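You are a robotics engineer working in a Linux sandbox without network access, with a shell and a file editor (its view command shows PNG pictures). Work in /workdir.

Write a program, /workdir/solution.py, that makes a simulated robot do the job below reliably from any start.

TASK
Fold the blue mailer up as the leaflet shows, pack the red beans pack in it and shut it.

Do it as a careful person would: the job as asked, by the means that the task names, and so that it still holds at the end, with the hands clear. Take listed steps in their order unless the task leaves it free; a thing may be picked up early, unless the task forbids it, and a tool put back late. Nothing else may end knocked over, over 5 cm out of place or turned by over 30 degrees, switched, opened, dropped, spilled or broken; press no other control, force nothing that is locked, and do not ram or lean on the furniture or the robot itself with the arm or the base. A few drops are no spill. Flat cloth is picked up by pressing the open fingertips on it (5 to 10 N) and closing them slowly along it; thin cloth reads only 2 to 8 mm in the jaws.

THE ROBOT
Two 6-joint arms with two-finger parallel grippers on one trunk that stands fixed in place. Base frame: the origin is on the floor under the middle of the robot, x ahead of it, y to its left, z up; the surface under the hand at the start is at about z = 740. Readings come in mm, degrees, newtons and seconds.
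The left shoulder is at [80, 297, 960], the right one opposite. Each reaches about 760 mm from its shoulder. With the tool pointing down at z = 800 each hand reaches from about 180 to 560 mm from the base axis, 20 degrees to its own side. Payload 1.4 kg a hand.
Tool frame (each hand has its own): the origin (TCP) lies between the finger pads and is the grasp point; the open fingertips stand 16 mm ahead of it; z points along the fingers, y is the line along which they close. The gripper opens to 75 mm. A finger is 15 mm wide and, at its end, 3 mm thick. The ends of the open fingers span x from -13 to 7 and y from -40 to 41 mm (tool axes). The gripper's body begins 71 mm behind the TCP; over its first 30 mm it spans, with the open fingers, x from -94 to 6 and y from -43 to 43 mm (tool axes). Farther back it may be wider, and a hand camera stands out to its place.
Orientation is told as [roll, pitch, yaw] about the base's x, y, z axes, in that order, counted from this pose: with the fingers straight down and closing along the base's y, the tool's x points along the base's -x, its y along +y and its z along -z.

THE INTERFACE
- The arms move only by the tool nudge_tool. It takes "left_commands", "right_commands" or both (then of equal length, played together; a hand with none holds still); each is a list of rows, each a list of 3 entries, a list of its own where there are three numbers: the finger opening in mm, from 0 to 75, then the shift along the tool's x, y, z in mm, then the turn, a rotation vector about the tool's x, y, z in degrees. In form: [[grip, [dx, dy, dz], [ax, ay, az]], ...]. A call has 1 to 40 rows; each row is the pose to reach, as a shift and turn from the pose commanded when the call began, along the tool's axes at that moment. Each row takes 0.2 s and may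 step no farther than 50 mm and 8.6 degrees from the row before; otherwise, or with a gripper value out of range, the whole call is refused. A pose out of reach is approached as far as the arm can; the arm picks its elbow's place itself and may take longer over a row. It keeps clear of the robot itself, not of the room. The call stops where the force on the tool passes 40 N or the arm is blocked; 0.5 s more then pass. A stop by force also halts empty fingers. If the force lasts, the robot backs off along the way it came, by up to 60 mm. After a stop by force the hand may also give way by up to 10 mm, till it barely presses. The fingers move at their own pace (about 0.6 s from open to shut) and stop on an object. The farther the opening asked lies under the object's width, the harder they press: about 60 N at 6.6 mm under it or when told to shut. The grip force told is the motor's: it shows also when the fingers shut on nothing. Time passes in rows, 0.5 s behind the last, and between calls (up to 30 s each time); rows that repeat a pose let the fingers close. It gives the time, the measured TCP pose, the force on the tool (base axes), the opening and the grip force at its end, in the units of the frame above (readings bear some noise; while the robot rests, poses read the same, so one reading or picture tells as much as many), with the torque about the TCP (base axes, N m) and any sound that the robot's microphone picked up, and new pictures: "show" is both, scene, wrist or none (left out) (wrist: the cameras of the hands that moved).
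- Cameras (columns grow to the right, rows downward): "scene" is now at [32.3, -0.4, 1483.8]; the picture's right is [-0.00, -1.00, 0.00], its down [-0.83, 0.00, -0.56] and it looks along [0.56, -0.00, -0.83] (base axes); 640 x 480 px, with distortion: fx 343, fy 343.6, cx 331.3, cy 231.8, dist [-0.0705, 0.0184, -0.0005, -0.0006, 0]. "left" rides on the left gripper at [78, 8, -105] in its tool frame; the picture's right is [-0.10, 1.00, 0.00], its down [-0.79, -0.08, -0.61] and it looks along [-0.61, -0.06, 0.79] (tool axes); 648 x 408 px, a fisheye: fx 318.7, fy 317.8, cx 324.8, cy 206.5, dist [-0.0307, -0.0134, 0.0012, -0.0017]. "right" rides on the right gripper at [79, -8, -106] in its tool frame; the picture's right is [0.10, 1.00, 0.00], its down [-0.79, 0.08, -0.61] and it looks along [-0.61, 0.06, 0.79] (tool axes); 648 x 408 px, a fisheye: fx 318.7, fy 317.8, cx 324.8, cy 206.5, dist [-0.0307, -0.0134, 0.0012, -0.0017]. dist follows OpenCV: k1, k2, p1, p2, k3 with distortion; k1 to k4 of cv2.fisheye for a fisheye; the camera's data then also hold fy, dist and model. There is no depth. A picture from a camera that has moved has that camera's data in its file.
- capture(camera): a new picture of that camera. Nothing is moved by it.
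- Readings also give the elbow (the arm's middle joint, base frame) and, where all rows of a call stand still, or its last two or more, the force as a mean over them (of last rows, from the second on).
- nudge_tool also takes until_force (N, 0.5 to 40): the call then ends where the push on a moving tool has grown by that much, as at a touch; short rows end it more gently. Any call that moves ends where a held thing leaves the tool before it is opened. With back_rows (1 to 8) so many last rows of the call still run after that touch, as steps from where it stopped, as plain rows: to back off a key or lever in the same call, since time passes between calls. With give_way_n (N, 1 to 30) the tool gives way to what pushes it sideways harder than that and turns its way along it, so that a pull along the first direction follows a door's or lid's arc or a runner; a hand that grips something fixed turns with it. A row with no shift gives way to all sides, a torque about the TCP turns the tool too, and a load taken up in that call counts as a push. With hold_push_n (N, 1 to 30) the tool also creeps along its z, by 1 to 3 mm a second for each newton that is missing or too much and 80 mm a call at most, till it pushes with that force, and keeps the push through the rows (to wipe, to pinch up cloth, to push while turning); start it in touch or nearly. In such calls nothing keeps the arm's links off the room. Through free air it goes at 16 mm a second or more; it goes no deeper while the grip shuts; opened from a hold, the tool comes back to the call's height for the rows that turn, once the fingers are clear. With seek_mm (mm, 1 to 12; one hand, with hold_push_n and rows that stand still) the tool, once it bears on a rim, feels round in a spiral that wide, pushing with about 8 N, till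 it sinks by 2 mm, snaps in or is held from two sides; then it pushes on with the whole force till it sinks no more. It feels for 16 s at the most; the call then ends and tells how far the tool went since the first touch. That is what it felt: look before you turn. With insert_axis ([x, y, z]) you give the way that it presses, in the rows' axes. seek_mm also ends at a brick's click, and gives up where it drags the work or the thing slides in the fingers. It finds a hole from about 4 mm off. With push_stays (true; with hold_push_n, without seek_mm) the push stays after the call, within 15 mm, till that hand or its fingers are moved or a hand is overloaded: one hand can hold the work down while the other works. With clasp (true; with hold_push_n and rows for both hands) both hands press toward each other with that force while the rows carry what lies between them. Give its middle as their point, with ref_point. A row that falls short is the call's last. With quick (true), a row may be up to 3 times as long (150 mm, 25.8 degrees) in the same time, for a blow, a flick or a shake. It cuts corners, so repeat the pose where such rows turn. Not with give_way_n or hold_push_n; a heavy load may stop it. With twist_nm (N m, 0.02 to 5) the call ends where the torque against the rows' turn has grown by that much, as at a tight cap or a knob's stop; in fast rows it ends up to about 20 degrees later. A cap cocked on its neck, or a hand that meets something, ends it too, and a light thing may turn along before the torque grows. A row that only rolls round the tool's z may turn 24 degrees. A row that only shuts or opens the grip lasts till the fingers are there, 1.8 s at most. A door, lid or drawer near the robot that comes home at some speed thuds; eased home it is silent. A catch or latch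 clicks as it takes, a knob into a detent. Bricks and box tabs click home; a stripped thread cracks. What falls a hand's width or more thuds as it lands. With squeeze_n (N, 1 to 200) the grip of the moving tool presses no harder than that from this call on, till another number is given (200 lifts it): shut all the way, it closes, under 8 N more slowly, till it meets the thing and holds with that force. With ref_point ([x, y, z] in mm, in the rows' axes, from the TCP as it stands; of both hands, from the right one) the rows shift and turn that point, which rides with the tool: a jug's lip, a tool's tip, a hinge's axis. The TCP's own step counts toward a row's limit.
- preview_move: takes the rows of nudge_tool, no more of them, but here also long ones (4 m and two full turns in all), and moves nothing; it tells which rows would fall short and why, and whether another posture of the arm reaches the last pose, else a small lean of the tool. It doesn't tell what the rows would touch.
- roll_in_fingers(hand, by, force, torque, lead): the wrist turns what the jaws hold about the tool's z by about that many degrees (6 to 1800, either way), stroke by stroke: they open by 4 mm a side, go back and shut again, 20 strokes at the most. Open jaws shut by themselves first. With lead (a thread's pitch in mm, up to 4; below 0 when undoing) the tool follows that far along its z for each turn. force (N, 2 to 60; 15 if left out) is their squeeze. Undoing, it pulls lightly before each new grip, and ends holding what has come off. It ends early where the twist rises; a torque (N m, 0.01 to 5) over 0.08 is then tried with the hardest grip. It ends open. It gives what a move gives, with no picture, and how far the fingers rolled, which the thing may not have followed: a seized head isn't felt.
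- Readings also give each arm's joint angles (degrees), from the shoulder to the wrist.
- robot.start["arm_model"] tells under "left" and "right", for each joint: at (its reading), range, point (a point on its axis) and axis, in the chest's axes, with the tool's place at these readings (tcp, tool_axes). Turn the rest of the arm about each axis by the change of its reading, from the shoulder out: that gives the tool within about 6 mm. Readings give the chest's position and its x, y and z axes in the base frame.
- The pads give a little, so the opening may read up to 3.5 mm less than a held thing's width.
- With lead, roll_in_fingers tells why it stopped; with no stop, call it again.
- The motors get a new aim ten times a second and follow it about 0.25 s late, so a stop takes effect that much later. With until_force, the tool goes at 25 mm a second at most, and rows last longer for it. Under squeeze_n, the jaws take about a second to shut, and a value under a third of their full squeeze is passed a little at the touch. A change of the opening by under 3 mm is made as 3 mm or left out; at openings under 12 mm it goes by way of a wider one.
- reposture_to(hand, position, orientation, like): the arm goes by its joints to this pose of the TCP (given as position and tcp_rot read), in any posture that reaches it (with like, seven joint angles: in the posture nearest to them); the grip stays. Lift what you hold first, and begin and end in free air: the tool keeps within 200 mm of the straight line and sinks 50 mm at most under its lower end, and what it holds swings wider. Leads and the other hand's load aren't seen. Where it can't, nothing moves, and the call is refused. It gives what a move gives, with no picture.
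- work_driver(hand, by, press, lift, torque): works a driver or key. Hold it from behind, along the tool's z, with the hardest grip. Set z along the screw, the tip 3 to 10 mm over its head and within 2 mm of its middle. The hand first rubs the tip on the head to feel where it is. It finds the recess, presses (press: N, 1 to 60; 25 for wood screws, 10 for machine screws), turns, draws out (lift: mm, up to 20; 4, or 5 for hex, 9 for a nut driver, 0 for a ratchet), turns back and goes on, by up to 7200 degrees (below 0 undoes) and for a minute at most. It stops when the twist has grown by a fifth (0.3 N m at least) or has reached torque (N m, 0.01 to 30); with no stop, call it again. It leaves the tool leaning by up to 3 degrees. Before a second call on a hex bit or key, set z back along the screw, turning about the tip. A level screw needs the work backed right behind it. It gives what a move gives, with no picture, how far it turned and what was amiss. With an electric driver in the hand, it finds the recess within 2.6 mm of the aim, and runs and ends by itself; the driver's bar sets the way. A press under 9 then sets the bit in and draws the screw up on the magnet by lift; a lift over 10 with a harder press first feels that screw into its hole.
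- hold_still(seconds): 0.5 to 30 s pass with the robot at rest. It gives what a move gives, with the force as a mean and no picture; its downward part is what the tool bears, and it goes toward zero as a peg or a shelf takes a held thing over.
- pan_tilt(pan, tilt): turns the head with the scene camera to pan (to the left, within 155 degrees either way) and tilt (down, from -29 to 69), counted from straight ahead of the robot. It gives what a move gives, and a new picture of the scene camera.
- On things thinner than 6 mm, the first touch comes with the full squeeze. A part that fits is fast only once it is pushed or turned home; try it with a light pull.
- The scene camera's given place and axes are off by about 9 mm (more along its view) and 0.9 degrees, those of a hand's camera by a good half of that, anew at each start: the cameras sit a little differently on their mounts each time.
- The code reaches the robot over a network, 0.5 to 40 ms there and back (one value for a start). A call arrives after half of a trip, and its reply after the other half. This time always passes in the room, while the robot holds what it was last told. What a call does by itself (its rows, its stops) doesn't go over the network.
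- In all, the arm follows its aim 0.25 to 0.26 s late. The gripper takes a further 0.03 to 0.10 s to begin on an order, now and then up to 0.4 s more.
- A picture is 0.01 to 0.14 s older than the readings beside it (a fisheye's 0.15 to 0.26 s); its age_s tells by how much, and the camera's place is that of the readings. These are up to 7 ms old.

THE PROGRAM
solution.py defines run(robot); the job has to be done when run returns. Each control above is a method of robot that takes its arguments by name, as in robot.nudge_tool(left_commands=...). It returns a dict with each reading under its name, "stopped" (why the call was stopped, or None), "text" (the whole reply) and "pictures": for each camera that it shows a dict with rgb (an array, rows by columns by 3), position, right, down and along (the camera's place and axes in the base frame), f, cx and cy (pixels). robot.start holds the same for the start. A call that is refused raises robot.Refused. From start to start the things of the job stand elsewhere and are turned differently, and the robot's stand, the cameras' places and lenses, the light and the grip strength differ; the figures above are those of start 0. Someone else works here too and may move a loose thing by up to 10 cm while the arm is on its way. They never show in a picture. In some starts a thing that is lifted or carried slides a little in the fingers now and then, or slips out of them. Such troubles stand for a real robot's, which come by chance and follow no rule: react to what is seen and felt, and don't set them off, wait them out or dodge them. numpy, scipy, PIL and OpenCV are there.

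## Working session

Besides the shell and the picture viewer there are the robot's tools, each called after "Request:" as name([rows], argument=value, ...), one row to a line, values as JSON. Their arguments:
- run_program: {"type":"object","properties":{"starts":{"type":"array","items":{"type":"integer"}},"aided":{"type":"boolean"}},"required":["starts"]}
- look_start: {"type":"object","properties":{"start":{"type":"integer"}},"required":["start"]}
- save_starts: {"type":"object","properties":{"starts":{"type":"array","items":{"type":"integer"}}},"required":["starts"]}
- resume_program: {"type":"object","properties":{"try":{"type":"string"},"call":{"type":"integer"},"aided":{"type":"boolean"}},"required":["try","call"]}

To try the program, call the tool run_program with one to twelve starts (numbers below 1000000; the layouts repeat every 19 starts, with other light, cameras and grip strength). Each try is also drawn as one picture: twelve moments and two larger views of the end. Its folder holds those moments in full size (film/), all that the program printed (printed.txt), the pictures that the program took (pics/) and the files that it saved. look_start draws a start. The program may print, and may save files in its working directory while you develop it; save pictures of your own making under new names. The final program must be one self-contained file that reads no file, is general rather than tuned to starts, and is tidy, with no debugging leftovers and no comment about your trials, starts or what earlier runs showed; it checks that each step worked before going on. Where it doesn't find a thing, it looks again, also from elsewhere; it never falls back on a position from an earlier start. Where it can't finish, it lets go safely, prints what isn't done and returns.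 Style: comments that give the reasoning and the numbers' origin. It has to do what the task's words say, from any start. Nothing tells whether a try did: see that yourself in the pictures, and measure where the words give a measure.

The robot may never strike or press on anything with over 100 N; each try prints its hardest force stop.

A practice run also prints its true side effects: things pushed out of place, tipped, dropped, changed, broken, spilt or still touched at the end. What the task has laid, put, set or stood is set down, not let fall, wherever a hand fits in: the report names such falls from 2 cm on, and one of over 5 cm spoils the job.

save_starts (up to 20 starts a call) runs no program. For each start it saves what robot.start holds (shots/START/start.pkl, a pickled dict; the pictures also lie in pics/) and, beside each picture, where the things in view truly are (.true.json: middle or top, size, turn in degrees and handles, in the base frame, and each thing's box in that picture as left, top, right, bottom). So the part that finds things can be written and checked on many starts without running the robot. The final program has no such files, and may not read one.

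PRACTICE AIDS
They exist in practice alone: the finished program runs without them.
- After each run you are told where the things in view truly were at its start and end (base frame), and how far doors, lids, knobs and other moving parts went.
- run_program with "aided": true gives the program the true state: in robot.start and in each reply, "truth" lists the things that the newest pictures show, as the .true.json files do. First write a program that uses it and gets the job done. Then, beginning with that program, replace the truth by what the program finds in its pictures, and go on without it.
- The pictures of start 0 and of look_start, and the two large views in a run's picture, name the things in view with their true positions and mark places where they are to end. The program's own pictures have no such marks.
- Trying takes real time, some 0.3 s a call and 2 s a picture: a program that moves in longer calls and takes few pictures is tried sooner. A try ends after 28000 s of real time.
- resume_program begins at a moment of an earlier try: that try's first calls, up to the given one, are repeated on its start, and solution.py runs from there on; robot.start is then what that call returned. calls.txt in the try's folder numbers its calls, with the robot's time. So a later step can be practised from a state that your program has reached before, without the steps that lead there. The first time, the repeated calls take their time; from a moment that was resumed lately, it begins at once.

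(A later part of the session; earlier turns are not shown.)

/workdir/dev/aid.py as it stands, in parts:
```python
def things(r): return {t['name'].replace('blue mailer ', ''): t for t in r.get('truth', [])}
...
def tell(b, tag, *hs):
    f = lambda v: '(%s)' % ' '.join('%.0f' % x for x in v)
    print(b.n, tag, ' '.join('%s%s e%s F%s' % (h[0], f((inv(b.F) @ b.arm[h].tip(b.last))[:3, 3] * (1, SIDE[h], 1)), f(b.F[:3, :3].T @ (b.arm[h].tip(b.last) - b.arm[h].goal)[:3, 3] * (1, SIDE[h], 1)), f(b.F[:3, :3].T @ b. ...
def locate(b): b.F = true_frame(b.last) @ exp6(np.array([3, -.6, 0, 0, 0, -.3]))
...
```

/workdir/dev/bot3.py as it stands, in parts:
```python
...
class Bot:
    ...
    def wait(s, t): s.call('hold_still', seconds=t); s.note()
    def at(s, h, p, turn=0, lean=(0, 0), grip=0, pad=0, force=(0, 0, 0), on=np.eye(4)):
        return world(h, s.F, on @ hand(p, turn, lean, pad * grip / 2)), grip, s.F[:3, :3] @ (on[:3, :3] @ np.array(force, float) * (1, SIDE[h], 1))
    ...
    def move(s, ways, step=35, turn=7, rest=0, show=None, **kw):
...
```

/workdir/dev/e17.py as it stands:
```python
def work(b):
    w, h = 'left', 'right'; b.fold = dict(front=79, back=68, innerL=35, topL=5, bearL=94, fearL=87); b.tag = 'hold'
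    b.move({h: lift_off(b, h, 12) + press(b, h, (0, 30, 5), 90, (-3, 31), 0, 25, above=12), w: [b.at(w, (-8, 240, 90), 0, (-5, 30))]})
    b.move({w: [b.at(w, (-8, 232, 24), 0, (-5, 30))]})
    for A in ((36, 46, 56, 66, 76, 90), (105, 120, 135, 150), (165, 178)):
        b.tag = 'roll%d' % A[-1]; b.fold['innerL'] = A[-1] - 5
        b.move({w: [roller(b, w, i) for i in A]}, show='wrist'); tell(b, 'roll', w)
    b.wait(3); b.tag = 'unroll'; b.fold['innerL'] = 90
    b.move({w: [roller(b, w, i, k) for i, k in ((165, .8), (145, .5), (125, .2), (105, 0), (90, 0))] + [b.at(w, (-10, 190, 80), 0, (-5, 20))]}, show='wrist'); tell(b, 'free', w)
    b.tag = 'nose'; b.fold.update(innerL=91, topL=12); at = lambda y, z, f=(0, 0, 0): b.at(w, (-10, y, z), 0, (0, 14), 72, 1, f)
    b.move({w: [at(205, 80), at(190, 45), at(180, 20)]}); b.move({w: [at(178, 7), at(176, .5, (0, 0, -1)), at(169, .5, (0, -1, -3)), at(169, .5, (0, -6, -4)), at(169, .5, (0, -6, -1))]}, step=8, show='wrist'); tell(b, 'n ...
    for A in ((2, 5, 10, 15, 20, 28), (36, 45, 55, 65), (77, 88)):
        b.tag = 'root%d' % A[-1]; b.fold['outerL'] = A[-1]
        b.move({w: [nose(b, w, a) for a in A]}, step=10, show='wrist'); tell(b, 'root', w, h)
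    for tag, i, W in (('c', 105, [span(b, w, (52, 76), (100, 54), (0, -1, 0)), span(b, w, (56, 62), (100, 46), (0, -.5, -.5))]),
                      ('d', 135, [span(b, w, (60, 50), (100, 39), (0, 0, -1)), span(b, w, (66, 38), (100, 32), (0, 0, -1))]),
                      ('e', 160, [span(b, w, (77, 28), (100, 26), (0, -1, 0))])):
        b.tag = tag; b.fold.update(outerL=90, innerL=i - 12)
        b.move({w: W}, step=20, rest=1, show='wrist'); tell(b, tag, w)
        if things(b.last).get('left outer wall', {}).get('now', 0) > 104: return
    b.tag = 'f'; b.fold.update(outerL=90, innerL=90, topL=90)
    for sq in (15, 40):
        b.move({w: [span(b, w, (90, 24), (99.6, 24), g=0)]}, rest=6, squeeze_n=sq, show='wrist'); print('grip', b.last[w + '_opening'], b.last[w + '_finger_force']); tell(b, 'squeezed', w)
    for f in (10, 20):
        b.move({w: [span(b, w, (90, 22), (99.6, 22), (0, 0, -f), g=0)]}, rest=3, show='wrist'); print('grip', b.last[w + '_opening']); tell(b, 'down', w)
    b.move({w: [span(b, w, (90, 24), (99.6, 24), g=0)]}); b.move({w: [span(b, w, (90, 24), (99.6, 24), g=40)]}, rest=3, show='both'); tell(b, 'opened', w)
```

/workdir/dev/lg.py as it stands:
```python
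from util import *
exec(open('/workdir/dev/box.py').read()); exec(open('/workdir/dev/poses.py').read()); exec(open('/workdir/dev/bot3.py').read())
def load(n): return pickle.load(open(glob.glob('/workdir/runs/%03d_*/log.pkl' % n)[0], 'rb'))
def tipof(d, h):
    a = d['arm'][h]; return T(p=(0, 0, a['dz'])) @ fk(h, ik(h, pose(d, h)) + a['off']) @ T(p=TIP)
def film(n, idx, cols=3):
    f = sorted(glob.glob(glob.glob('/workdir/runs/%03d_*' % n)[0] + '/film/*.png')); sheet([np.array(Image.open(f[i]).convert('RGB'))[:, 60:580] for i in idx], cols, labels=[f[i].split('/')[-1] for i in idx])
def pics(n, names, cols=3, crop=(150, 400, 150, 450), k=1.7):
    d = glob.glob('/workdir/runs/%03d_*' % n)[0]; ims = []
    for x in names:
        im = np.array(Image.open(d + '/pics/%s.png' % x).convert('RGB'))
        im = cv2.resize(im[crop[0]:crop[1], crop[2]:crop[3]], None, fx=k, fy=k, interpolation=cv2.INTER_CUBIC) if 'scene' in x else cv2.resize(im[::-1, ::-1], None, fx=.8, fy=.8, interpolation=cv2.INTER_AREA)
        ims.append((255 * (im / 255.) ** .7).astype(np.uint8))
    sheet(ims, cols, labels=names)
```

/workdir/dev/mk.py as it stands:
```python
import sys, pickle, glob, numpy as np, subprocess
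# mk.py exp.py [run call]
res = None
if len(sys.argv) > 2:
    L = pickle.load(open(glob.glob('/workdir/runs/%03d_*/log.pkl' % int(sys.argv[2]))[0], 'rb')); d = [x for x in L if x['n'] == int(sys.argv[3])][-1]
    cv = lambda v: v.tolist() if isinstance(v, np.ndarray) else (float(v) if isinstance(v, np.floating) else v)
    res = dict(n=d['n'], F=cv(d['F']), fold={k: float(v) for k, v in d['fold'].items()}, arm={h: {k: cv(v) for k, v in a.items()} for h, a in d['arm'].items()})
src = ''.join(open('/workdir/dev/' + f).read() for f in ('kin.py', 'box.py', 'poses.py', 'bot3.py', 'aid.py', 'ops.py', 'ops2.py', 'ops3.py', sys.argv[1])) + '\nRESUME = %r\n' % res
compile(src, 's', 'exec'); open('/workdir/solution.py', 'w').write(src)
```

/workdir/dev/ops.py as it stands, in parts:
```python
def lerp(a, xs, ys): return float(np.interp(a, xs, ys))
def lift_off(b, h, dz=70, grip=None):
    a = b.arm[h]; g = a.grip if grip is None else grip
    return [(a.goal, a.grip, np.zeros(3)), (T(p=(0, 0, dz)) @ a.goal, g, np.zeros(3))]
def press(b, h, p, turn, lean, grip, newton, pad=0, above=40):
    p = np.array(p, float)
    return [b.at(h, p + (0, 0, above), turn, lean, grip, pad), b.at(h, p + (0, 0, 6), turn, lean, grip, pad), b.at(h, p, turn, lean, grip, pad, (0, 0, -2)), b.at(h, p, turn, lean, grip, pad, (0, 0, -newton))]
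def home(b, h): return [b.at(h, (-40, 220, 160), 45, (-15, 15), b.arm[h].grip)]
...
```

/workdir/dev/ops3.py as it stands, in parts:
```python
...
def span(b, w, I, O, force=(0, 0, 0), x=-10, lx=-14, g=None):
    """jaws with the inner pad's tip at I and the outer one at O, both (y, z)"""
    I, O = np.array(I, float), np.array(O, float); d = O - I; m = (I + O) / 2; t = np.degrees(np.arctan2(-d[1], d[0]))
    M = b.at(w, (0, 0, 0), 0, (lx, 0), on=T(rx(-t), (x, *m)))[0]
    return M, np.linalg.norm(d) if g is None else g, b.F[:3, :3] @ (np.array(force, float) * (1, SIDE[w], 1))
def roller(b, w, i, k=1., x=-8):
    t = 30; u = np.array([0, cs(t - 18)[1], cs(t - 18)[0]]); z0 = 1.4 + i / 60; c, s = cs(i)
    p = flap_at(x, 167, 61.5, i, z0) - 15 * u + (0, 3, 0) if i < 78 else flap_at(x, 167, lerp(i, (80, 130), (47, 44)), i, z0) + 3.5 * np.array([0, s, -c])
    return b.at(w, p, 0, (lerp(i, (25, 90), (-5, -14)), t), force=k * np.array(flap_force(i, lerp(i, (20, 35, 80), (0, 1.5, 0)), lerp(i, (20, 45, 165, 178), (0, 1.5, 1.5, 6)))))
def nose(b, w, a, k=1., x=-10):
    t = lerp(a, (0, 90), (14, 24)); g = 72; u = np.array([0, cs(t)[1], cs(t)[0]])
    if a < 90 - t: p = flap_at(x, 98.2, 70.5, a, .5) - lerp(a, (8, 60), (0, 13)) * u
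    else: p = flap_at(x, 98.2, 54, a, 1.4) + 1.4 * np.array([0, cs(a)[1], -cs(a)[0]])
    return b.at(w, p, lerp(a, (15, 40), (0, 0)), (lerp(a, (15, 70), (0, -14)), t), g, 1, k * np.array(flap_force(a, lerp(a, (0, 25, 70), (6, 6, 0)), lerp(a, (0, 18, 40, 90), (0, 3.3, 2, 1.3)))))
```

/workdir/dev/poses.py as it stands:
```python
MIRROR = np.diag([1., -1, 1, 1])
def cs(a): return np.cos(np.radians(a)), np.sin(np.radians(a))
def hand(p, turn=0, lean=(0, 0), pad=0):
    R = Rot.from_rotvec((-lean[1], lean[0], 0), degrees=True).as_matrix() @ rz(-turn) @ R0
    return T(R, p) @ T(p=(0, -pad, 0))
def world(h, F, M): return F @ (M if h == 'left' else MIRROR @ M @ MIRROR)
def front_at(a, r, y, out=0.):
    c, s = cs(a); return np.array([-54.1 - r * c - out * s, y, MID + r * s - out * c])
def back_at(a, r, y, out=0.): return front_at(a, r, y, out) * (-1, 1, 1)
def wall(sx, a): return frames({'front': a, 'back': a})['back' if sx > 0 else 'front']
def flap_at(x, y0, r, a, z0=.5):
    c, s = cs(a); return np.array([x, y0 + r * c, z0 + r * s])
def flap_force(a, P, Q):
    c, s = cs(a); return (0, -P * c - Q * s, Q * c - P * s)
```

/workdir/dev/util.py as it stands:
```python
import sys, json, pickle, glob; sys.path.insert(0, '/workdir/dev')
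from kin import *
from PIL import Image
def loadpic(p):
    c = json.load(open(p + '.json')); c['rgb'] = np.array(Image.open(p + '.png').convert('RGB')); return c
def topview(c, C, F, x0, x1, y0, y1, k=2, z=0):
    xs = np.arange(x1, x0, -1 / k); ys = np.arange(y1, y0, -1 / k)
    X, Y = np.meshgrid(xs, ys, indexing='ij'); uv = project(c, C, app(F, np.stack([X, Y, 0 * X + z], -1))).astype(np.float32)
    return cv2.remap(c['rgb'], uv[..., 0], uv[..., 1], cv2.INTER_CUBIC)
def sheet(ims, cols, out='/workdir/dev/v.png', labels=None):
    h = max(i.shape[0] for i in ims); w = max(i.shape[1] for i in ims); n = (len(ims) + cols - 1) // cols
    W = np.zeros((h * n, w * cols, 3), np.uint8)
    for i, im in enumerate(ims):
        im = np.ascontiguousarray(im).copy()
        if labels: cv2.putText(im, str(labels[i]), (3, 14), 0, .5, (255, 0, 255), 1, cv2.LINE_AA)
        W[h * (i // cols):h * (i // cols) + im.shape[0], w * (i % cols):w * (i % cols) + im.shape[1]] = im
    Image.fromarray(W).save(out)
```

```bash
cd /workdir/dev && python3 - <<'E'
s = open('ops3.py').read()
s = s.replace("t = lerp(a, (0, 90), (14, 24)); g = 72;", "t = lerp(a, (0, 6, 26, 60, 88), (16, 18, 38, 38, 25)); g = lerp(a, (0, 6, 28), (50, 52, 73));")
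s = s.replace("lerp(a, (8, 60), (0, 13)) * u", "lerp(a, (15, 50), (0, 11)) * u").replace("(lerp(a, (15, 70), (0, -14)), t)", "(lerp(a, (5, 60), (-4, -14)), t)")
open('ops3.py', 'w').write(s)
s = open('e17.py').read()
s = s.replace("0, (0, 14), 72, 1, f)", "0, (-4, 16), 50, 1, f)").replace("[at(205, 80), at(190, 45), at(180, 20)]", "[at(200, 80), at(188, 45), at(180, 20)]").replace("b.at(w, (-10, 190, 80), 0, (-5, 20))", "b.at(w, (-10, 195, 80), 0, (-5, 20))")
s = s.replace("for A in ((2, 5, 10, 15, 20, 28), (36, 45, 55, 65), (77, 88)):", "for A in ([(a,) for a in (2, 5, 10, 15, 20, 28, 36, 45, 55, 65, 77, 88)] if 'DRY' in globals() else ((2, 5, 10, 15, 20, 28), (36, 45, 55, 65), (77, 88))):")
open('e17.py', 'w').write(s)
E
python3 mk.py e17.py 42 63 && python3 dry.py | grep -E "^(nose|root)"
```

```text
nose l n11 J44: tip/innerL 0@7, tip/topL 0@7, base/wingL 4@7
root2 l n1 J45: tip/innerL -0@0, tip/topL -0@0
root5 l n1 J45: tip/innerL 0@0, tip/topL 0@0
root10 l n1 J44: tip/innerL 0@0, tip/topL 0@0
root15 l n1 J43: tip/innerL 0@0, tip/topL 0@0, tip/outerL 4@0
root20 l n1 J42: tip/innerL 0@0, tip/topL 0@0, tip/outerL 3@0
root28 l n2 J41: tip/innerL 0@1, tip/topL 0@1, tip/outerL 2@1, fing/innerL 2@0
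root36 l n1 J39: tip/innerL 0@0, tip/topL 0@0, tip/outerL 1@0
root45 l n2 J37: tip/topL -0@1, tip/outerL -0@1, tip/innerL -0@1
root55 l n2 J35: tip/outerL -0@1, tip/topL -0@1, tip/innerL 1@1, fing/innerL 5@1, fing/topL 5@1
root65 l n1 J34: tip/outerL -0@0, tip/topL 1@0, tip/innerL 3@0
root77 l n2 J35: tip/outerL -0@1, tip/topL 2@1, tip/innerL 5@1
root88 l n2 J36: tip/outerL -0@1, tip/fearL 2@1, tip/topL 3@1, tip/other 18@1, fing/other 18@1
```

Request:
resume_program(try="042_start18", call=63, aided=true)

```text
start 18: the program ran to its end; ended at 168 s after 16 calls; force stops 1, the hardest at 52 N; side effects: kit box is still touched; kit box left inner is still touched; picture: runs/044_start18/film.png
truly, at the start (base frame, mm): blue mailer middle [321.0, 96.0, 741.0], turned -74.0 degrees; red beans pack middle [412.0, -306.0, 758.0], turned -111.0 degrees; blue mailer inside top [325.0, 97.0, 743.0], turned -74.0 degrees; carrying knob middle [332.0, -491.0, 755.0], turned -90.0 degrees; blue mailer left outer wall middle [287.0, 221.0, 741.0], turned to -0.0 degrees (shut 90.0, open 0.0); toothpick cup middle [352.0, -571.0, 774.0], turned -90.0 degrees; blue mailer front wall middle [239.0, 73.0, 741.0], turned to 0.0 degrees (shut 90.0, open 0.0); blue mailer left front ear middle [209.0, 188.0, 741.0], turned to -0.0 degrees (shut 90.0, open 0.0); blue mailer back wall middle [404.0, 119.0, 741.0], turned to -0.0 degrees (shut 90.0, open 0.0); blue mailer left back ear middle [371.0, 233.0, 741.0], turned to 0.0 degrees (shut 90.0, open 0.0); blue mailer left wall top middle [277.0, 255.0, 741.0], turned to 0.0 degrees (shut 90.0, open 0.0); cayenne shaker middle [422.0, -501.0, 774.0], turned -90.0 degrees; blue mailer left inner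 wall middle [268.0, 288.0, 741.0], turned to 0.0 degrees (shut 90.0, open 0.0); blue mailer right outer wall middle [356.0, -29.0, 741.0], turned to -0.0 degrees (shut 90.0, open 0.0); blue mailer lid middle [485.0, 141.0, 741.0], turned to -0.0 degrees (shut 90.0, open 0.0); blue mailer left lid wing middle [455.0, 247.0, 741.0], turned to 0.0 degrees (shut 90.0, open 0.0)
truly, at the end (base frame, mm): blue mailer middle [324.0, 64.0, 741.0], turned -91.0 degrees; red beans pack middle [412.0, -306.0, 758.0], turned -111.0 degrees; blue mailer inside top [328.0, 64.0, 743.0], turned -91.0 degrees; blue mailer left inner wall middle [326.0, 162.0, 805.0], turned to 98.5 degrees (shut 90.0, open 0.0); blue mailer left wall top middle [327.0, 192.0, 801.0], turned to 16.4 degrees (shut 90.0, open 0.0); blue mailer left outer wall middle [327.0, 177.0, 770.0], turned to 62.5 degrees (shut 90.0, open 0.0); blue mailer left front ear middle [290.0, 156.0, 775.0], turned to 99.6 degrees (shut 90.0, open 0.0); blue mailer front wall middle [265.0, 66.0, 772.0], turned to 79.9 degrees (shut 90.0, open 0.0); blue mailer left back ear middle [370.0, 149.0, 777.0], turned to 112.7 degrees (shut 90.0, open 0.0); blue mailer back wall middle [389.0, 63.0, 771.0], turned to 69.1 degrees (shut 90.0, open 0.0); blue mailer right outer wall middle [321.0, -66.0, 742.0], turned to 0.0 degrees (shut 90.0, open 0.0); blue mailer right front ear middle [261.0, -53.0, 771.0], turned to -1.3 degrees (shut 90.0, open 0.0); blue mailer right back ear middle [386.0, -56.0, 769.0], turned to -0.9 degrees (shut 90.0, open 0.0); blue mailer left lid wing middle [421.0, 172.0, 850.0], turned to 1.3 degrees (shut 90.0, open 0.0); blue mailer right wall top middle [320.0, -101.0, 742.0], turned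 to 0.1 degrees (shut 90.0, open 0.0); blue mailer lid middle [419.0, 62.0, 850.0], turned to 0.7 degrees (shut 90.0, open 0.0)
truly, parts that move: blue mailer left outer wall turns from 90 (shut) to 0 (open) degrees: -0 at the start, -0 to 62.5 on the way, 62.5 at the end; blue mailer front wall turns from 90 (shut) to 0 (open) degrees: 0 at the start, 0 to 79.9 on the way, 79.9 at the end; blue mailer left front ear turns from 90 (shut) to 0 (open) degrees: -0 at the start, -0 to 106.2 on the way, 99.6 at the end; blue mailer back wall turns from 90 (shut) to 0 (open) degrees: -0 at the start, -0 to 69.3 on the way, 69.1 at the end; blue mailer left back ear turns from 90 (shut) to 0 (open) degrees: 0 at the start, 0 to 114 on the way, 112.7 at the end; blue mailer left wall top turns from 90 (shut) to 0 (open) degrees: 0 at the start, 0 to 25.8 on the way, 16.4 at the end; blue mailer left inner wall turns from 90 (shut) to 0 (open) degrees: 0 at the start, 0 to 154.2 on the way, 98.5 at the end; blue mailer right outer wall turns from 90 (shut) to 0 (open) degrees: -0 at the start, -0 to -0 on the way, 0 at the end
66 roll l(-10 170 50) e(-2 -1 1) F(2 3 -2) | M(324 64 741)-1 t0 bw=68 fw=79 lbe=94 lfe=87 liw=73 llw=1 low=6 lwt=14 rfe=-1 
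67 roll l(-10 135 26) e(-2 4 -3) F(1 2 3) | liw=134 low=2 
68 roll l(-10 129 6) e(-2 6 -4) F(0 2 8) | liw=154 low=0 lwt=26 
70 free l(-10 195 78) e(0 -0 -2) F(-2 0 -2) | liw=89 lwt=12 
72 nose l(-13 144 7) e(-3 -1 -1) F(-3 6 5) | 
73 root l(-14 132 50) e(-2 3 -2) F(-1 6 1) r(-11 42 -3) e(-11 12 -8) F(-1 4 29) | low=23 
74 root l(-12 121 61) e(0 28 -10) F(1 13 6) r(-11 42 -3) e(-11 12 -8) F(-1 2 28) | low=36 lwt=14 
75 root l(-12 99 72) e(0 30 1) F(-5 11 12) r(-11 42 -3) e(-11 12 -8) F(-1 2 29) | low=58 lwt=14 
76 c l(-10 113 63) e(-0 35 9) F(-6 14 24) | lbe=96 liw=96 low=54 lwt=21 
77 d l(-12 110 61) e(-2 27 26) F(-8 12 34) | bw=69 lbe=114 lfe=106 liw=94 low=62 
TROUBLE e: stopped in row 2 (left hand): the force on the tool passed its limit at 52 N (the readings are from after the stop); the commanded pose is now the measured one
79 end l(-10 115 65) e(0 0 0) F(-1 2 3) r(-5 35 6) e(-5 5 1) F(1 1 8) | fw=80 lbe=113 lfe=100 liw=98 lwt=16 
real 65
```

```bash
cd /workdir/dev && cat >> lg.py <<'E'
def last(n, idx, cols=3, cam=''):
    f = sorted(x.split('/')[-1][:-4] for x in glob.glob(glob.glob('/workdir/runs/%03d_*' % n)[0] + '/pics/*%s.png' % cam)); print(' '.join(f)); pics(n, [f[i] for i in idx], cols)
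E
python3 -c "
from lg import *
last(44, [-7,-6,-5,-4,-3,-2], cam='left')"
```

```text
091_left 094_left 095_left 097_left 099_left 102_left 103_left 104_left 105_left 106_left 107_left 109_left
```

View /workdir/dev/v.png

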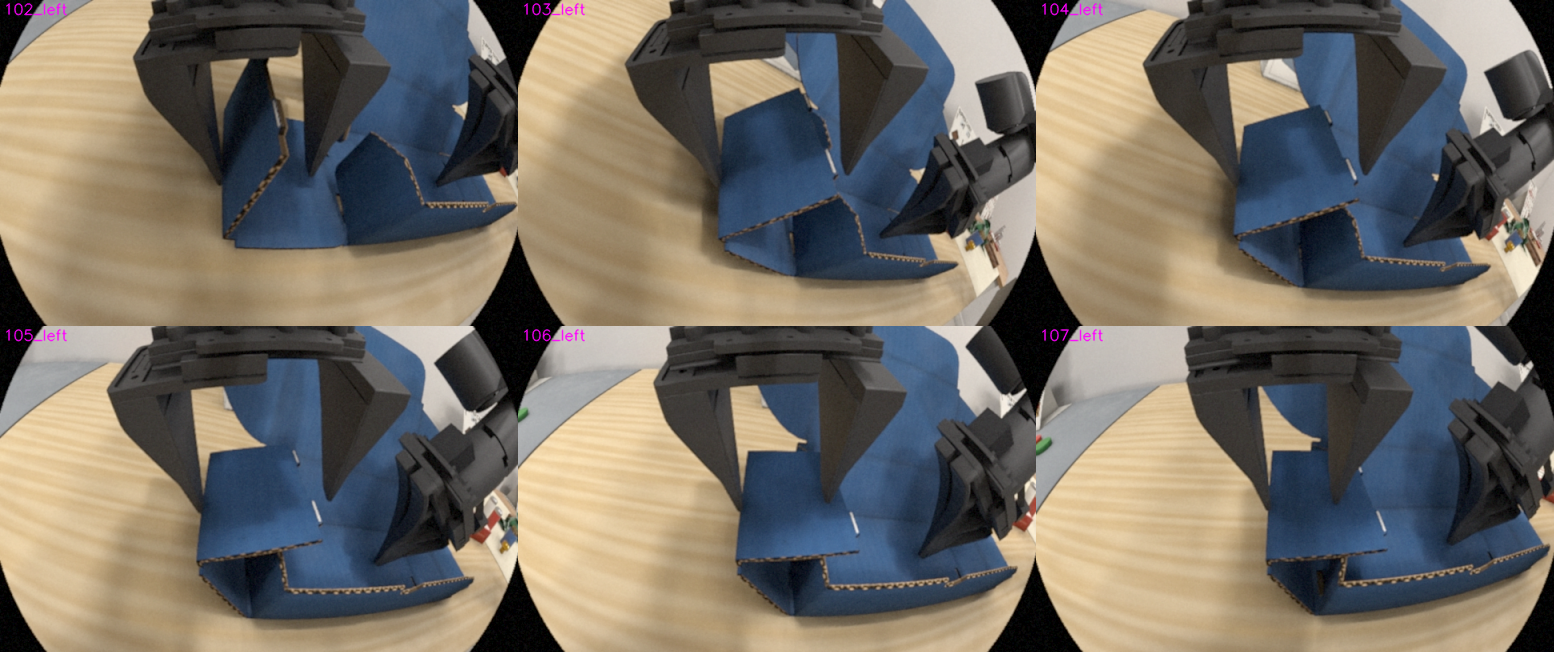

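```bash
cd /workdir/dev && python3 - <<'E'
s = open('ops3.py').read()
s = s[:s.index('def nose')] + '''def nose(b, w, a, k=1., x=-10, back=0):
    return b.at(w, flap_at(x, 98.2, 70.5 + back, a, .5), 0, (-4, lerp(a, (5, 35), (16, 30))), lerp(a, (5, 32), (50, 66)), 1, k * np.array(flap_force(a, 6, lerp(a, (0, 18, 35), (0, 3.3, 2)))))
def under(b, w, a, k=1., x=-10, back=0):
    t = lerp(a, (45, 88), (45, 25)); u = np.array([0, cs(t)[1], cs(t)[0]])
    if a < 45: p = flap_at(x, 98.2, 70.5 + back, a, .5) - 12 * u
    else: p = flap_at(x, 98.2, lerp(a, (45, 88), (58, 53)), a, 1.4) + 1.4 * np.array([0, cs(a)[1], -cs(a)[0]])
    return b.at(w, p, 0, (lerp(a, (20, 70), (-6, -14)), t), lerp(a, (10, 25), (70, 73)), 1, k * np.array(flap_force(a, lerp(a, (10, 20, 45), (0, .7, 0)), lerp(a, (10, 20, 90), (0, 1.3, 1.3)))))
'''
open('ops3.py', 'w').write(s)
s = open('e17.py').read()
a = s.index("    for A in ([(a,)"); z = s.index("    for tag, i, W")
s = "def work(b):\n    w, h = 'left', 'right'; b.fold = dict(front=79, back=68, innerL=89, topL=12, bearL=94, fearL=87); b.tag = 'nose'; b.fold['outerL'] = 34\n" + '''    b.move({w: [nose(b, w, a) for a in (2, 5, 10, 15, 20, 27, 34)]}, step=10, rest=2, show='wrist'); tell(b, 'lifted', w); b.tag = 'back'; b.fold['outerL'] = 12
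    b.move({w: [nose(b, w, 25, .5), nose(b, w, 16, 0, back=3), nose(b, w, 12, 0, back=12), under(b, w, 11, 0, back=12)]}, show='wrist'); tell(b, 'back', w)
    for A in ([(a,) for a in (11, 18, 26, 35, 45, 55, 66, 77, 88)] if 'DRY' in globals() else ((11, 18, 26, 35, 45), (55, 66, 77, 88))):
        b.tag = 'root%d' % A[-1]; b.fold['outerL'] = A[-1]
        b.move({w: [under(b, w, a) for a in A]}, show='wrist'); tell(b, 'root', w)
    if things(b.last).get('left outer wall', {}).get('now', 90) < 75: return
''' + s[z:]
open('e18.py', 'w').write(s)
E
python3 mk.py e18.py 44 72 && python3 dry.py | grep -E "^(nose|root|back)"
```

```text
nose l n9 J45: fing/innerL -8@2, base/innerL -5@0, tip/innerL -2@6, tip/outerL -1@0, tip/topL 1@8, tip/fearL 4@6, base/wingL 5@0
back l n7 J43: fing/innerL 0@3, tip/innerL 0@0, tip/topL 2@1, tip/fearL 5@0
root11 l n1 J43: tip/innerL 0@0, tip/topL 0@0, tip/outerL 3@0
root18 l n1 J43: tip/innerL 0@0, tip/topL 0@0, tip/outerL 2@0
root26 l n1 J43: tip/innerL 0@0, tip/topL 0@0, tip/outerL 1@0
root35 l n1 J41: tip/innerL -0@0, tip/topL -0@0, tip/outerL 0@0
root45 l n1 J39: tip/outerL -1@0, tip/topL -1@0, tip/innerL 0@0
root55 l n1 J37: tip/outerL -0@0, tip/topL -0@0, tip/innerL 1@0
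root66 l n1 J35: tip/outerL -0@0, tip/topL 1@0, tip/innerL 3@0
root77 l n1 J35: tip/outerL -0@0, tip/topL 2@0, tip/innerL 5@0
root88 l n1 J37: tip/outerL -0@0, tip/fearL 2@0, tip/topL 3@0, tip/other 18@0, fing/other 18@0
```

Request:
resume_program(try="044_start18", call=72, aided=true)

```text
start 18: the program ran to its end; ended at 182 s after 13 calls; force stops 0; side effects: kit box is still touched; kit box left inner is still touched; picture: runs/045_start18/film.png
truly, at the start (base frame, mm): blue mailer middle [321.0, 96.0, 741.0], turned -74.0 degrees; red beans pack middle [412.0, -306.0, 758.0], turned -111.0 degrees; blue mailer inside top [325.0, 97.0, 743.0], turned -74.0 degrees; carrying knob middle [332.0, -491.0, 755.0], turned -90.0 degrees; blue mailer left outer wall middle [287.0, 221.0, 741.0], turned to -0.0 degrees (shut 90.0, open 0.0); toothpick cup middle [352.0, -571.0, 774.0], turned -90.0 degrees; blue mailer front wall middle [239.0, 73.0, 741.0], turned to 0.0 degrees (shut 90.0, open 0.0); blue mailer left front ear middle [209.0, 188.0, 741.0], turned to -0.0 degrees (shut 90.0, open 0.0); blue mailer back wall middle [404.0, 119.0, 741.0], turned to -0.0 degrees (shut 90.0, open 0.0); blue mailer left back ear middle [371.0, 233.0, 741.0], turned to 0.0 degrees (shut 90.0, open 0.0); blue mailer left wall top middle [277.0, 255.0, 741.0], turned to 0.0 degrees (shut 90.0, open 0.0); cayenne shaker middle [422.0, -501.0, 774.0], turned -90.0 degrees; blue mailer left inner wall middle [268.0, 288.0, 741.0], turned to 0.0 degrees (shut 90.0, open 0.0); blue mailer right outer wall middle [356.0, -29.0, 741.0], turned to -0.0 degrees (shut 90.0, open 0.0); blue mailer lid middle [485.0, 141.0, 741.0], turned to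 -0.0 degrees (shut 90.0, open 0.0); blue mailer left lid wing middle [455.0, 247.0, 741.0], turned to 0.0 degrees (shut 90.0, open 0.0)
truly, at the end (base frame, mm): blue mailer middle [324.0, 64.0, 741.0], turned -91.0 degrees; red beans pack middle [412.0, -306.0, 758.0], turned -111.0 degrees; blue mailer inside top [328.0, 64.0, 743.0], turned -91.0 degrees; blue mailer left inner wall middle [326.0, 140.0, 787.0], turned to 111.6 degrees (shut 90.0, open 0.0); blue mailer left wall top middle [326.0, 162.0, 808.0], turned to 29.3 degrees (shut 90.0, open 0.0); blue mailer left outer wall middle [326.0, 163.0, 773.0], turned to 89.2 degrees (shut 90.0, open 0.0); blue mailer left front ear middle [290.0, 160.0, 776.0], turned to 89.3 degrees (shut 90.0, open 0.0); blue mailer left back ear middle [369.0, 159.0, 778.0], turned to 89.1 degrees (shut 90.0, open 0.0); blue mailer front wall middle [264.0, 66.0, 772.0], turned to 78.8 degrees (shut 90.0, open 0.0); blue mailer back wall middle [390.0, 63.0, 771.0], turned to 68.8 degrees (shut 90.0, open 0.0); blue mailer right outer wall middle [321.0, -66.0, 742.0], turned to 0.0 degrees (shut 90.0, open 0.0); blue mailer right front ear middle [261.0, -53.0, 771.0], turned to -1.3 degrees (shut 90.0, open 0.0); blue mailer right back ear middle [387.0, -56.0, 769.0], turned to -0.9 degrees (shut 90.0, open 0.0); blue mailer right wall top middle [320.0, -101.0, 742.0], turned to 0.1 degrees (shut 90.0, open 0.0); blue mailer left lid wing middle [421.0, 172.0, 850.0], turned to 1.3 degrees (shut 90.0, open 0.0); blue mailer lid middle [419.0, 62.0, 849.0], turned to 0.7 degrees (shut 90.0, open 0.0)
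truly, parts that move: blue mailer left outer wall turns from 90 (shut) to 0 (open) degrees: -0 at the start, -0 to 90 on the way, 89.2 at the end; blue mailer front wall turns from 90 (shut) to 0 (open) degrees: 0 at the start, 0 to 79 on the way, 78.8 at the end; blue mailer left front ear turns from 90 (shut) to 0 (open) degrees: -0 at the start, -0 to 89.5 on the way, 89.3 at the end; blue mailer back wall turns from 90 (shut) to 0 (open) degrees: -0 at the start, -0 to 68.8 on the way, 68.8 at the end; blue mailer left back ear turns from 90 (shut) to 0 (open) degrees: 0 at the start, 0 to 93.9 on the way, 89.1 at the end; blue mailer left wall top turns from 90 (shut) to 0 (open) degrees: 0 at the start, 0 to 39.4 on the way, 29.3 at the end; blue mailer left inner wall turns from 90 (shut) to 0 (open) degrees: 0 at the start, 0 to 154.2 on the way, 111.6 at the end; blue mailer right outer wall turns from 90 (shut) to 0 (open) degrees: -0 at the start, -0 to -0 on the way, 0 at the end
73 lifted l(-13 127 56) e(-2 -1 -0) F(-1 4 -0) | M(324 64 741)-1 t0 bw=68 fw=79 lbe=94 lfe=87 liw=89 llw=1 low=33 lwt=12 rfe=-1 
74 back l(-11 147 32) e(0 1 -1) F(-2 -2 1) | low=11 
75 root l(-12 114 65) e(0 -0 -2) F(3 3 -2) | low=46 
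76 root l(-12 71 68) e(-0 2 -2) F(-3 3 0) | lfe=89 low=88 
77 c l(-11 82 52) e(-1 4 -2) F(-2 3 1) | liw=96 low=87 
78 d l(-10 85 35) e(0 2 -0) F(-3 2 2) | lbe=90 liw=123 low=90 lwt=16 
79 e l(-10 87 33) e(-0 -1 6) F(-5 4 8) | lwt=23 
grip 27.4 17.9
80 squeezed l(-10 89 32) e(0 -6 8) F(-4 1 8) | liw=117 lwt=32 
grip 24.1 31.8
81 squeezed l(-10 90 32) e(0 -4 8) F(-2 1 9) | liw=116 lwt=37 
grip 23.9
82 down l(-10 91 32) e(-0 -4 10) F(-1 1 20) | lwt=38 
grip 23.6
83 down l(-14 93 28) e(-4 -1 6) F(-1 0 28) | 
85 opened l(-8 88 33) e(2 -7 9) F(-0 -1 0) | liw=112 lwt=29 
real 67
```

```bash
cd /workdir/dev
cat >> ops3.py <<'E'
def lid_pusher(b, w, a, k=1., y=78, r=115):
    c, s = cs(a); return b.at(w, back_at(a, r, y, 7), 0, (2, 45), force=(-k * s, 0, k * c))
def wall_pusher(b, w, a, k=1., y=70):
    c, s = cs(a); return b.at(w, front_at(a, 50, y, 7), 90, (-8, 15), force=(k * s, 0, k * c))
E
cat > e19.py <<'E'
def work(b):
    w, h = 'left', 'right'; b.fold = dict(front=79, back=68, innerL=35, topL=5, bearL=94, fearL=87); b.tag = 'behind'
    b.move({w: [b.at(w, (60, 215, 130), 0, (0, 40)), b.at(w, (125, 170, 110), 0, (2, 45)), lid_pusher(b, w, 60, 0)]}); b.tag = 'push'; b.fold['back'] = 90
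    for t in (0, 6):
        b.move({w: [lid_pusher(b, w, a, k) for a, k in ((68, 0), (75, .5), (83, .8), (92, 1.2))]}, rest=2, show='wrist'); tell(b, 'pushed', w)
        if t: b.wait(t)
        b.move({w: [lid_pusher(b, w, a, k) for a, k in ((85, .5), (75, 0), (62, 0))]}, show='wrist'); tell(b, 'free', w)
    b.tag = 'to front'; b.fold['back'] = 80
    b.move({w: [b.at(w, (120, 175, 110), 0, (2, 45)), b.at(w, (20, 200, 120), 20, (0, 35)), b.at(w, (-70, 120, 100), 90, (-8, 15)), wall_pusher(b, w, 62, 0)]}, show='wrist'); tell(b, 'before', w)
    b.move({w: [wall_pusher(b, w, a, k) for a, k in ((78, 0), (85, 1), (93, 2))]}, rest=2, show='wrist'); tell(b, 'pushed', w)
    b.move({w: [wall_pusher(b, w, a, k) for a, k in ((85, .5), (75, 0), (62, 0))] + [b.at(w, (-70, 120, 100), 90, (-8, 15))]}, show='wrist'); tell(b, 'free', w)
    b.move({w: home(b, w)}, show='scene'); tell(b, 'home', w)
E
python3 mk.py e19.py 42 63 && python3 dry.py
```

```text
real 0
sim time 25
behind l n15 J18: fing/wingL 0@14, base/wingL 1@14
push l n14 J37: tip/lid -3@3, tip/wingL -3@3, fing/wingL -3@3, base/wingL -2@3, fing/lid 1@3
to front l n37 J18: tip/front -3@22, base/other 18@25, plate/other 22@21
```

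Request:
resume_program(try="042_start18", call=63, aided=true)

```text
start 18: the program ran to its end; ended at 167 s after 10 calls; force stops 0; side effects: kit box is still touched; picture: runs/046_start18/film.png
truly, at the start (base frame, mm): blue mailer middle [321.0, 96.0, 741.0], turned -74.0 degrees; red beans pack middle [412.0, -306.0, 758.0], turned -111.0 degrees; blue mailer inside top [325.0, 97.0, 743.0], turned -74.0 degrees; carrying knob middle [332.0, -491.0, 755.0], turned -90.0 degrees; blue mailer left outer wall middle [287.0, 221.0, 741.0], turned to -0.0 degrees (shut 90.0, open 0.0); toothpick cup middle [352.0, -571.0, 774.0], turned -90.0 degrees; blue mailer front wall middle [239.0, 73.0, 741.0], turned to 0.0 degrees (shut 90.0, open 0.0); blue mailer left front ear middle [209.0, 188.0, 741.0], turned to -0.0 degrees (shut 90.0, open 0.0); blue mailer back wall middle [404.0, 119.0, 741.0], turned to -0.0 degrees (shut 90.0, open 0.0); blue mailer left back ear middle [371.0, 233.0, 741.0], turned to 0.0 degrees (shut 90.0, open 0.0); blue mailer left wall top middle [277.0, 255.0, 741.0], turned to 0.0 degrees (shut 90.0, open 0.0); cayenne shaker middle [422.0, -501.0, 774.0], turned -90.0 degrees; blue mailer left inner wall middle [268.0, 288.0, 741.0], turned to 0.0 degrees (shut 90.0, open 0.0); blue mailer right outer wall middle [356.0, -29.0, 741.0], turned to -0.0 degrees (shut 90.0, open 0.0); blue mailer lid middle [485.0, 141.0, 741.0], turned to -0.0 degrees (shut 90.0, open 0.0); blue mailer left lid wing middle [455.0, 247.0, 741.0], turned to 0.0 degrees (shut 90.0, open 0.0)
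truly, at the end (base frame, mm): blue mailer middle [322.0, 65.0, 741.0], turned -90.0 degrees; red beans pack middle [412.0, -306.0, 758.0], turned -111.0 degrees; blue mailer inside top [326.0, 65.0, 743.0], turned -90.0 degrees; blue mailer right outer wall middle [322.0, -65.0, 742.0], turned to 0.0 degrees (shut 90.0, open 0.0); blue mailer right front ear middle [265.0, -54.0, 771.0], turned to -1.3 degrees (shut 90.0, open 0.0); blue mailer right back ear middle [382.0, -54.0, 771.0], turned to -0.9 degrees (shut 90.0, open 0.0); blue mailer right wall top middle [322.0, -100.0, 742.0], turned to 0.1 degrees (shut 90.0, open 0.0); blue mailer front wall middle [265.0, 65.0, 773.0], turned to 84.9 degrees (shut 90.0, open 0.0); blue mailer back wall middle [382.0, 65.0, 773.0], turned to 79.3 degrees (shut 90.0, open 0.0); blue mailer right inner wall middle [321.0, -134.0, 742.0], turned to -0.0 degrees (shut 90.0, open 0.0); blue mailer right lid wing middle [398.0, -46.0, 855.0], turned to 1.4 degrees (shut 90.0, open 0.0); blue mailer lid middle [399.0, 65.0, 855.0], turned to -1.4 degrees (shut 90.0, open 0.0); blue mailer left inner wall middle [323.0, 257.0, 762.0], turned to 35.2 degrees (shut 90.0, open 0.0); blue mailer left lid wing middle [399.0, 175.0, 855.0], turned to 1.2 degrees (shut 90.0, open 0.0); blue mailer left back ear middle [359.0, 158.0, 775.0], turned to 93.9 degrees (shut 90.0, open 0.0); blue mailer left front ear middle [289.0, 161.0, 774.0], turned to 87.0 degrees (shut 90.0, open 0.0)
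truly, parts that move: blue mailer left outer wall turns from 90 (shut) to 0 (open) degrees: -0 at the start, -0 to -0 on the way, 0 at the end; blue mailer front wall turns from 90 (shut) to 0 (open) degrees: 0 at the start, 0 to 92.5 on the way, 84.9 at the end; blue mailer left front ear turns from 90 (shut) to 0 (open) degrees: -0 at the start, -0 to 87 on the way, 87 at the end; blue mailer back wall turns from 90 (shut) to 0 (open) degrees: -0 at the start, -0 to 86.9 on the way, 79.3 at the end; blue mailer left back ear turns from 90 (shut) to 0 (open) degrees: 0 at the start, 0 to 93.9 on the way, 93.9 at the end; blue mailer left wall top turns from 90 (shut) to 0 (open) degrees: 0 at the start, 0 to 5.1 on the way, 5.1 at the end; blue mailer left inner wall turns from 90 (shut) to 0 (open) degrees: 0 at the start, 0 to 35.2 on the way, 35.2 at the end; blue mailer right outer wall turns from 90 (shut) to 0 (open) degrees: -0 at the start, -0 to -0 on the way, 0 at the end
65 pushed l(66 79 113) e(9 1 -4) F(7 1 -2) | M(323 65 742)-1 t0 bw=87 fw=79 lbe=94 lfe=87 llw=9 l=-1 rfe=-1 rlw=1 tf=-7 
66 free l(114 78 99) e(-0 0 -1) F(-6 -1 1) | M(323 65 741)-1 t0 bw=79 llw=1 tf=-1 
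67 pushed l(65 79 113) e(8 1 -4) F(6 1 -2) | M(322 65 741)0 t0 bw=87 llw=7 tf=-6 
69 free l(115 79 100) e(1 1 0) F(-1 0 -0) | bw=79 llw=1 tf=-1 
70 before l(-84 71 41) e(-0 1 -1) F(1 1 2) | lwt=5 
71 pushed l(-56 71 52) e(2 1 -0) F(-3 -1 0) | fw=92 liw=35 
72 free l(-70 120 99) e(0 -0 -1) F(0 -2 -2) | fw=85 
73 home l(-41 221 157) e(-1 1 -3) F(-4 -1 -2) | 
real 63
```

```bash
cd /workdir/dev
cat >> ops3.py <<'E'
def pre_roll(b, w):
    b.move({w: [b.at(w, (-8, 240, 90), 0, (-5, 30)), b.at(w, (-8, 232, 24), 0, (-5, 30))]}); b.tag = 'roll'; b.fold['innerL'] = 150
    b.move({w: [roller(b, w, i) for i in (36, 46, 56, 66, 76, 90, 105, 120, 135, 150, 165, 178)]}, rest=12, show='wrist'); tell(b, 'roll', w); b.tag = 'unroll'; b.fold['innerL'] = 90
    b.move({w: [roller(b, w, i, k) for i, k in ((165, .8), (145, .5), (125, .2), (105, 0), (90, 0))] + [b.at(w, (-10, 195, 80), 0, (-5, 20))]}, show='wrist'); tell(b, 'free', w)
def root_up(b, w):
    b.tag = 'nose'; b.fold.update(innerL=91, topL=12); at = lambda y, z, f=(0, 0, 0): b.at(w, (-10, y, z), 0, (-4, 16), 50, 1, f)
    b.move({w: [at(200, 80), at(188, 45), at(180, 20)]})
    b.move({w: [at(178, 7), at(176, .5, (0, 0, -1)), at(169, .5, (0, -1, -3)), at(169, .5, (0, -6, -4)), at(169, .5, (0, -6, -1))] + [nose(b, w, a) for a in (2, 5, 10, 15, 20, 27, 34)]}, step=9, rest=2, show='wrist'); tell(b, 'lifted', w); b.tag = 'back'; b.fold['outerL'] = 12
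    b.move({w: [nose(b, w, 25, .5), nose(b, w, 16, 0, back=3), nose(b, w, 12, 0, back=12), under(b, w, 11, 0, back=12)]}); b.tag = 'root'; b.fold['outerL'] = 88
    b.move({w: [under(b, w, a) for a in (11, 18, 26, 35, 45, 55, 66, 77, 88)]}, show='wrist'); tell(b, 'root', w)
def squeeze(b, w):
    b.tag = 'tuck in'; b.fold.update(outerL=90, innerL=135)
    b.move({w: [span(b, w, (52, 76), (100, 54), (0, -1, 0)), span(b, w, (56, 62), (100, 46), (0, -.5, -.5)), span(b, w, (60, 50), (100, 39), (0, 0, -1)), span(b, w, (66, 38), (100, 32), (0, 0, -1)), span(b, w, (72, 29), (100, 27), (0, -.5, 0))]}, step=20, rest=1, show='wrist'); tell(b, 'in', w)
    b.tag = 'squeeze'; b.fold.update(outerL=90, innerL=90, topL=90)
    b.move({w: [span(b, w, (86, 24), (99.6, 24), g=0)]}, rest=6, squeeze_n=50, show='wrist'); print('grip', b.last[w + '_opening'], b.last[w + '_finger_force']); tell(b, 'squeezed', w)
E
cat > e20.py <<'E'
def work(b):
    w, h = 'left', 'right'; locate(b); b.fold = dict(front=85, back=79, innerL=35, topL=5, bearL=94, fearL=87); b.tag = 'hold'
    b.move({h: lift_off(b, h, 12) + press(b, h, (0, 30, 5), 90, (-3, 31), 0, 25, above=12), w: [b.at(w, (-8, 240, 90), 0, (-5, 30))]})
    pre_roll(b, w); root_up(b, w); squeeze(b, w)
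    for f in (20,):
        b.move({w: [span(b, w, (90, 22), (99.6, 22), (0, 0, -f), g=0)]}, rest=3, show='wrist'); print('grip', b.last[w + '_opening']); tell(b, 'down', w)
    b.move({w: [span(b, w, (90, 24), (99.6, 24), g=0)]}); b.move({w: [span(b, w, (90, 24), (99.6, 24), g=40)]}, rest=3, show='both'); tell(b, 'opened', w)
E
python3 mk.py e20.py 46 73 && python3 dry.py | grep -E "beam|other|TROUBLE|time"
```

```text
sim time 31
root l n9 J35: tip/outerL -0@8, base/wingL 0@0, tip/innerL 2@2, tip/topL 2@2, tip/fearL 2@8, tip/other 18@8, fing/other 18@8
```

Request:
resume_program(try="046_start18", call=73, aided=true)

```text
start 18: the program ran to its end; ended at 195 s after 12 calls; force stops 0; side effects: kit box is still touched; kit box left side is still touched; kit box left inner is still touched; picture: runs/047_start18/film.png
truly, at the start (base frame, mm): blue mailer middle [321.0, 96.0, 741.0], turned -74.0 degrees; red beans pack middle [412.0, -306.0, 758.0], turned -111.0 degrees; blue mailer inside top [325.0, 97.0, 743.0], turned -74.0 degrees; carrying knob middle [332.0, -491.0, 755.0], turned -90.0 degrees; blue mailer left outer wall middle [287.0, 221.0, 741.0], turned to -0.0 degrees (shut 90.0, open 0.0); toothpick cup middle [352.0, -571.0, 774.0], turned -90.0 degrees; blue mailer front wall middle [239.0, 73.0, 741.0], turned to 0.0 degrees (shut 90.0, open 0.0); blue mailer left front ear middle [209.0, 188.0, 741.0], turned to -0.0 degrees (shut 90.0, open 0.0); blue mailer back wall middle [404.0, 119.0, 741.0], turned to -0.0 degrees (shut 90.0, open 0.0); blue mailer left back ear middle [371.0, 233.0, 741.0], turned to 0.0 degrees (shut 90.0, open 0.0); blue mailer left wall top middle [277.0, 255.0, 741.0],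 turned to 0.0 degrees (shut 90.0, open 0.0); cayenne shaker middle [422.0, -501.0, 774.0], turned -90.0 degrees; blue mailer left inner wall middle [268.0, 288.0, 741.0], turned to 0.0 degrees (shut 90.0, open 0.0); blue mailer right outer wall middle [356.0, -29.0, 741.0], turned to -0.0 degrees (shut 90.0, open 0.0); blue mailer lid middle [485.0, 141.0, 741.0], turned to -0.0 degrees (shut 90.0, open 0.0); blue mailer left lid wing middle [455.0, 247.0, 741.0], turned to 0.0 degrees (shut 90.0, open 0.0)
truly, at the end (base frame, mm): blue mailer middle [322.0, 65.0, 742.0], turned -90.0 degrees; red beans pack middle [412.0, -306.0, 758.0], turned -111.0 degrees; blue mailer inside top [326.0, 65.0, 743.0], turned -90.0 degrees; blue mailer left inner wall middle [322.0, 147.0, 782.0], turned to 125.4 degrees (shut 90.0, open 0.0); blue mailer left wall top middle [322.0, 161.0, 808.0], turned to 31.5 degrees (shut 90.0, open 0.0); blue mailer left outer wall middle [322.0, 163.0, 773.0], turned to 90.4 degrees (shut 90.0, open 0.0); blue mailer left front ear middle [289.0, 160.0, 774.0], turned to 90.1 degrees (shut 90.0, open 0.0); blue mailer left back ear middle [361.0, 160.0, 777.0], turned to 89.9 degrees (shut 90.0, open 0.0); blue mailer front wall middle [265.0, 65.0, 773.0], turned to 84.4 degrees (shut 90.0, open 0.0); blue mailer back wall middle [385.0, 65.0, 772.0], turned to 74.7 degrees (shut 90.0, open 0.0); blue mailer right outer wall middle [322.0, -65.0, 742.0], turned to 0.0 degrees (shut 90.0, open 0.0); blue mailer right front ear middle [264.0, -54.0, 771.0], turned to -1.3 degrees (shut 90.0, open 0.0); blue mailer right back ear middle [384.0, -54.0, 770.0], turned to -0.9 degrees (shut 90.0, open 0.0); blue mailer left lid wing middle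 [408.0, 175.0, 853.0], turned to 0.0 degrees (shut 90.0, open 0.0); blue mailer right wall top middle [322.0, -100.0, 742.0], turned to 0.1 degrees (shut 90.0, open 0.0); blue mailer lid middle [408.0, 65.0, 853.0], turned to -1.3 degrees (shut 90.0, open 0.0)
truly, parts that move: blue mailer left outer wall turns from 90 (shut) to 0 (open) degrees: -0 at the start, -0 to 92.2 on the way, 90.4 at the end; blue mailer front wall turns from 90 (shut) to 0 (open) degrees: 0 at the start, 0 to 92.5 on the way, 84.4 at the end; blue mailer left front ear turns from 90 (shut) to 0 (open) degrees: -0 at the start, -0 to 115.5 on the way, 90.1 at the end; blue mailer back wall turns from 90 (shut) to 0 (open) degrees: -0 at the start, -0 to 86.9 on the way, 74.7 at the end; blue mailer left back ear turns from 90 (shut) to 0 (open) degrees: 0 at the start, 0 to 105.6 on the way, 89.9 at the end; blue mailer left wall top turns from 90 (shut) to 0 (open) degrees: 0 at the start, 0 to 31.5 on the way, 31.5 at the end; blue mailer left inner wall turns from 90 (shut) to 0 (open) degrees: 0 at the start, 0 to 154.2 on the way, 125.4 at the end; blue mailer right outer wall turns from 90 (shut) to 0 (open) degrees: -0 at the start, -0 to -0 on the way, 0 at the end
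76 roll l(-11 130 6) e(-3 7 -4) F(1 4 10) | M(322 65 741)0 t0 bw=79 fw=85 lbe=94 lfe=87 liw=154 llw=1 lwt=26 l=-1 rfe=-1 
77 free l(-10 195 79) e(-0 0 -1) F(-0 -1 -1) | liw=87 lwt=11 
79 lifted l(-13 126 57) e(-2 -2 1) F(-1 4 0) | bw=74 llw=0 low=35 
81 root l(-12 69 69) e(-0 1 -1) F(-3 3 0) | lfe=89 low=88 
82 in l(-11 79 45) e(-1 -7 17) F(-5 8 19) | bw=75 lbe=106 lfe=116 liw=117 low=92 lwt=0 
grip 30.8 0.0
83 squeezed l(-11 87 43) e(-1 -6 19) F(-3 2 6) | lbe=90 lfe=94 liw=129 low=90 lwt=8 
TROUBLE squeeze: stopped in row 1 (left hand): the held thing left the tool; the commanded pose is now the measured one
85 end l(-10 91 34) e(0 0 0) F(-0 1 -1) r(-4 34 6) e(-4 4 1) F(0 2 7) | M(322 65 742)0 t0 lfe=90 liw=125 lwt=32 
real 64
```

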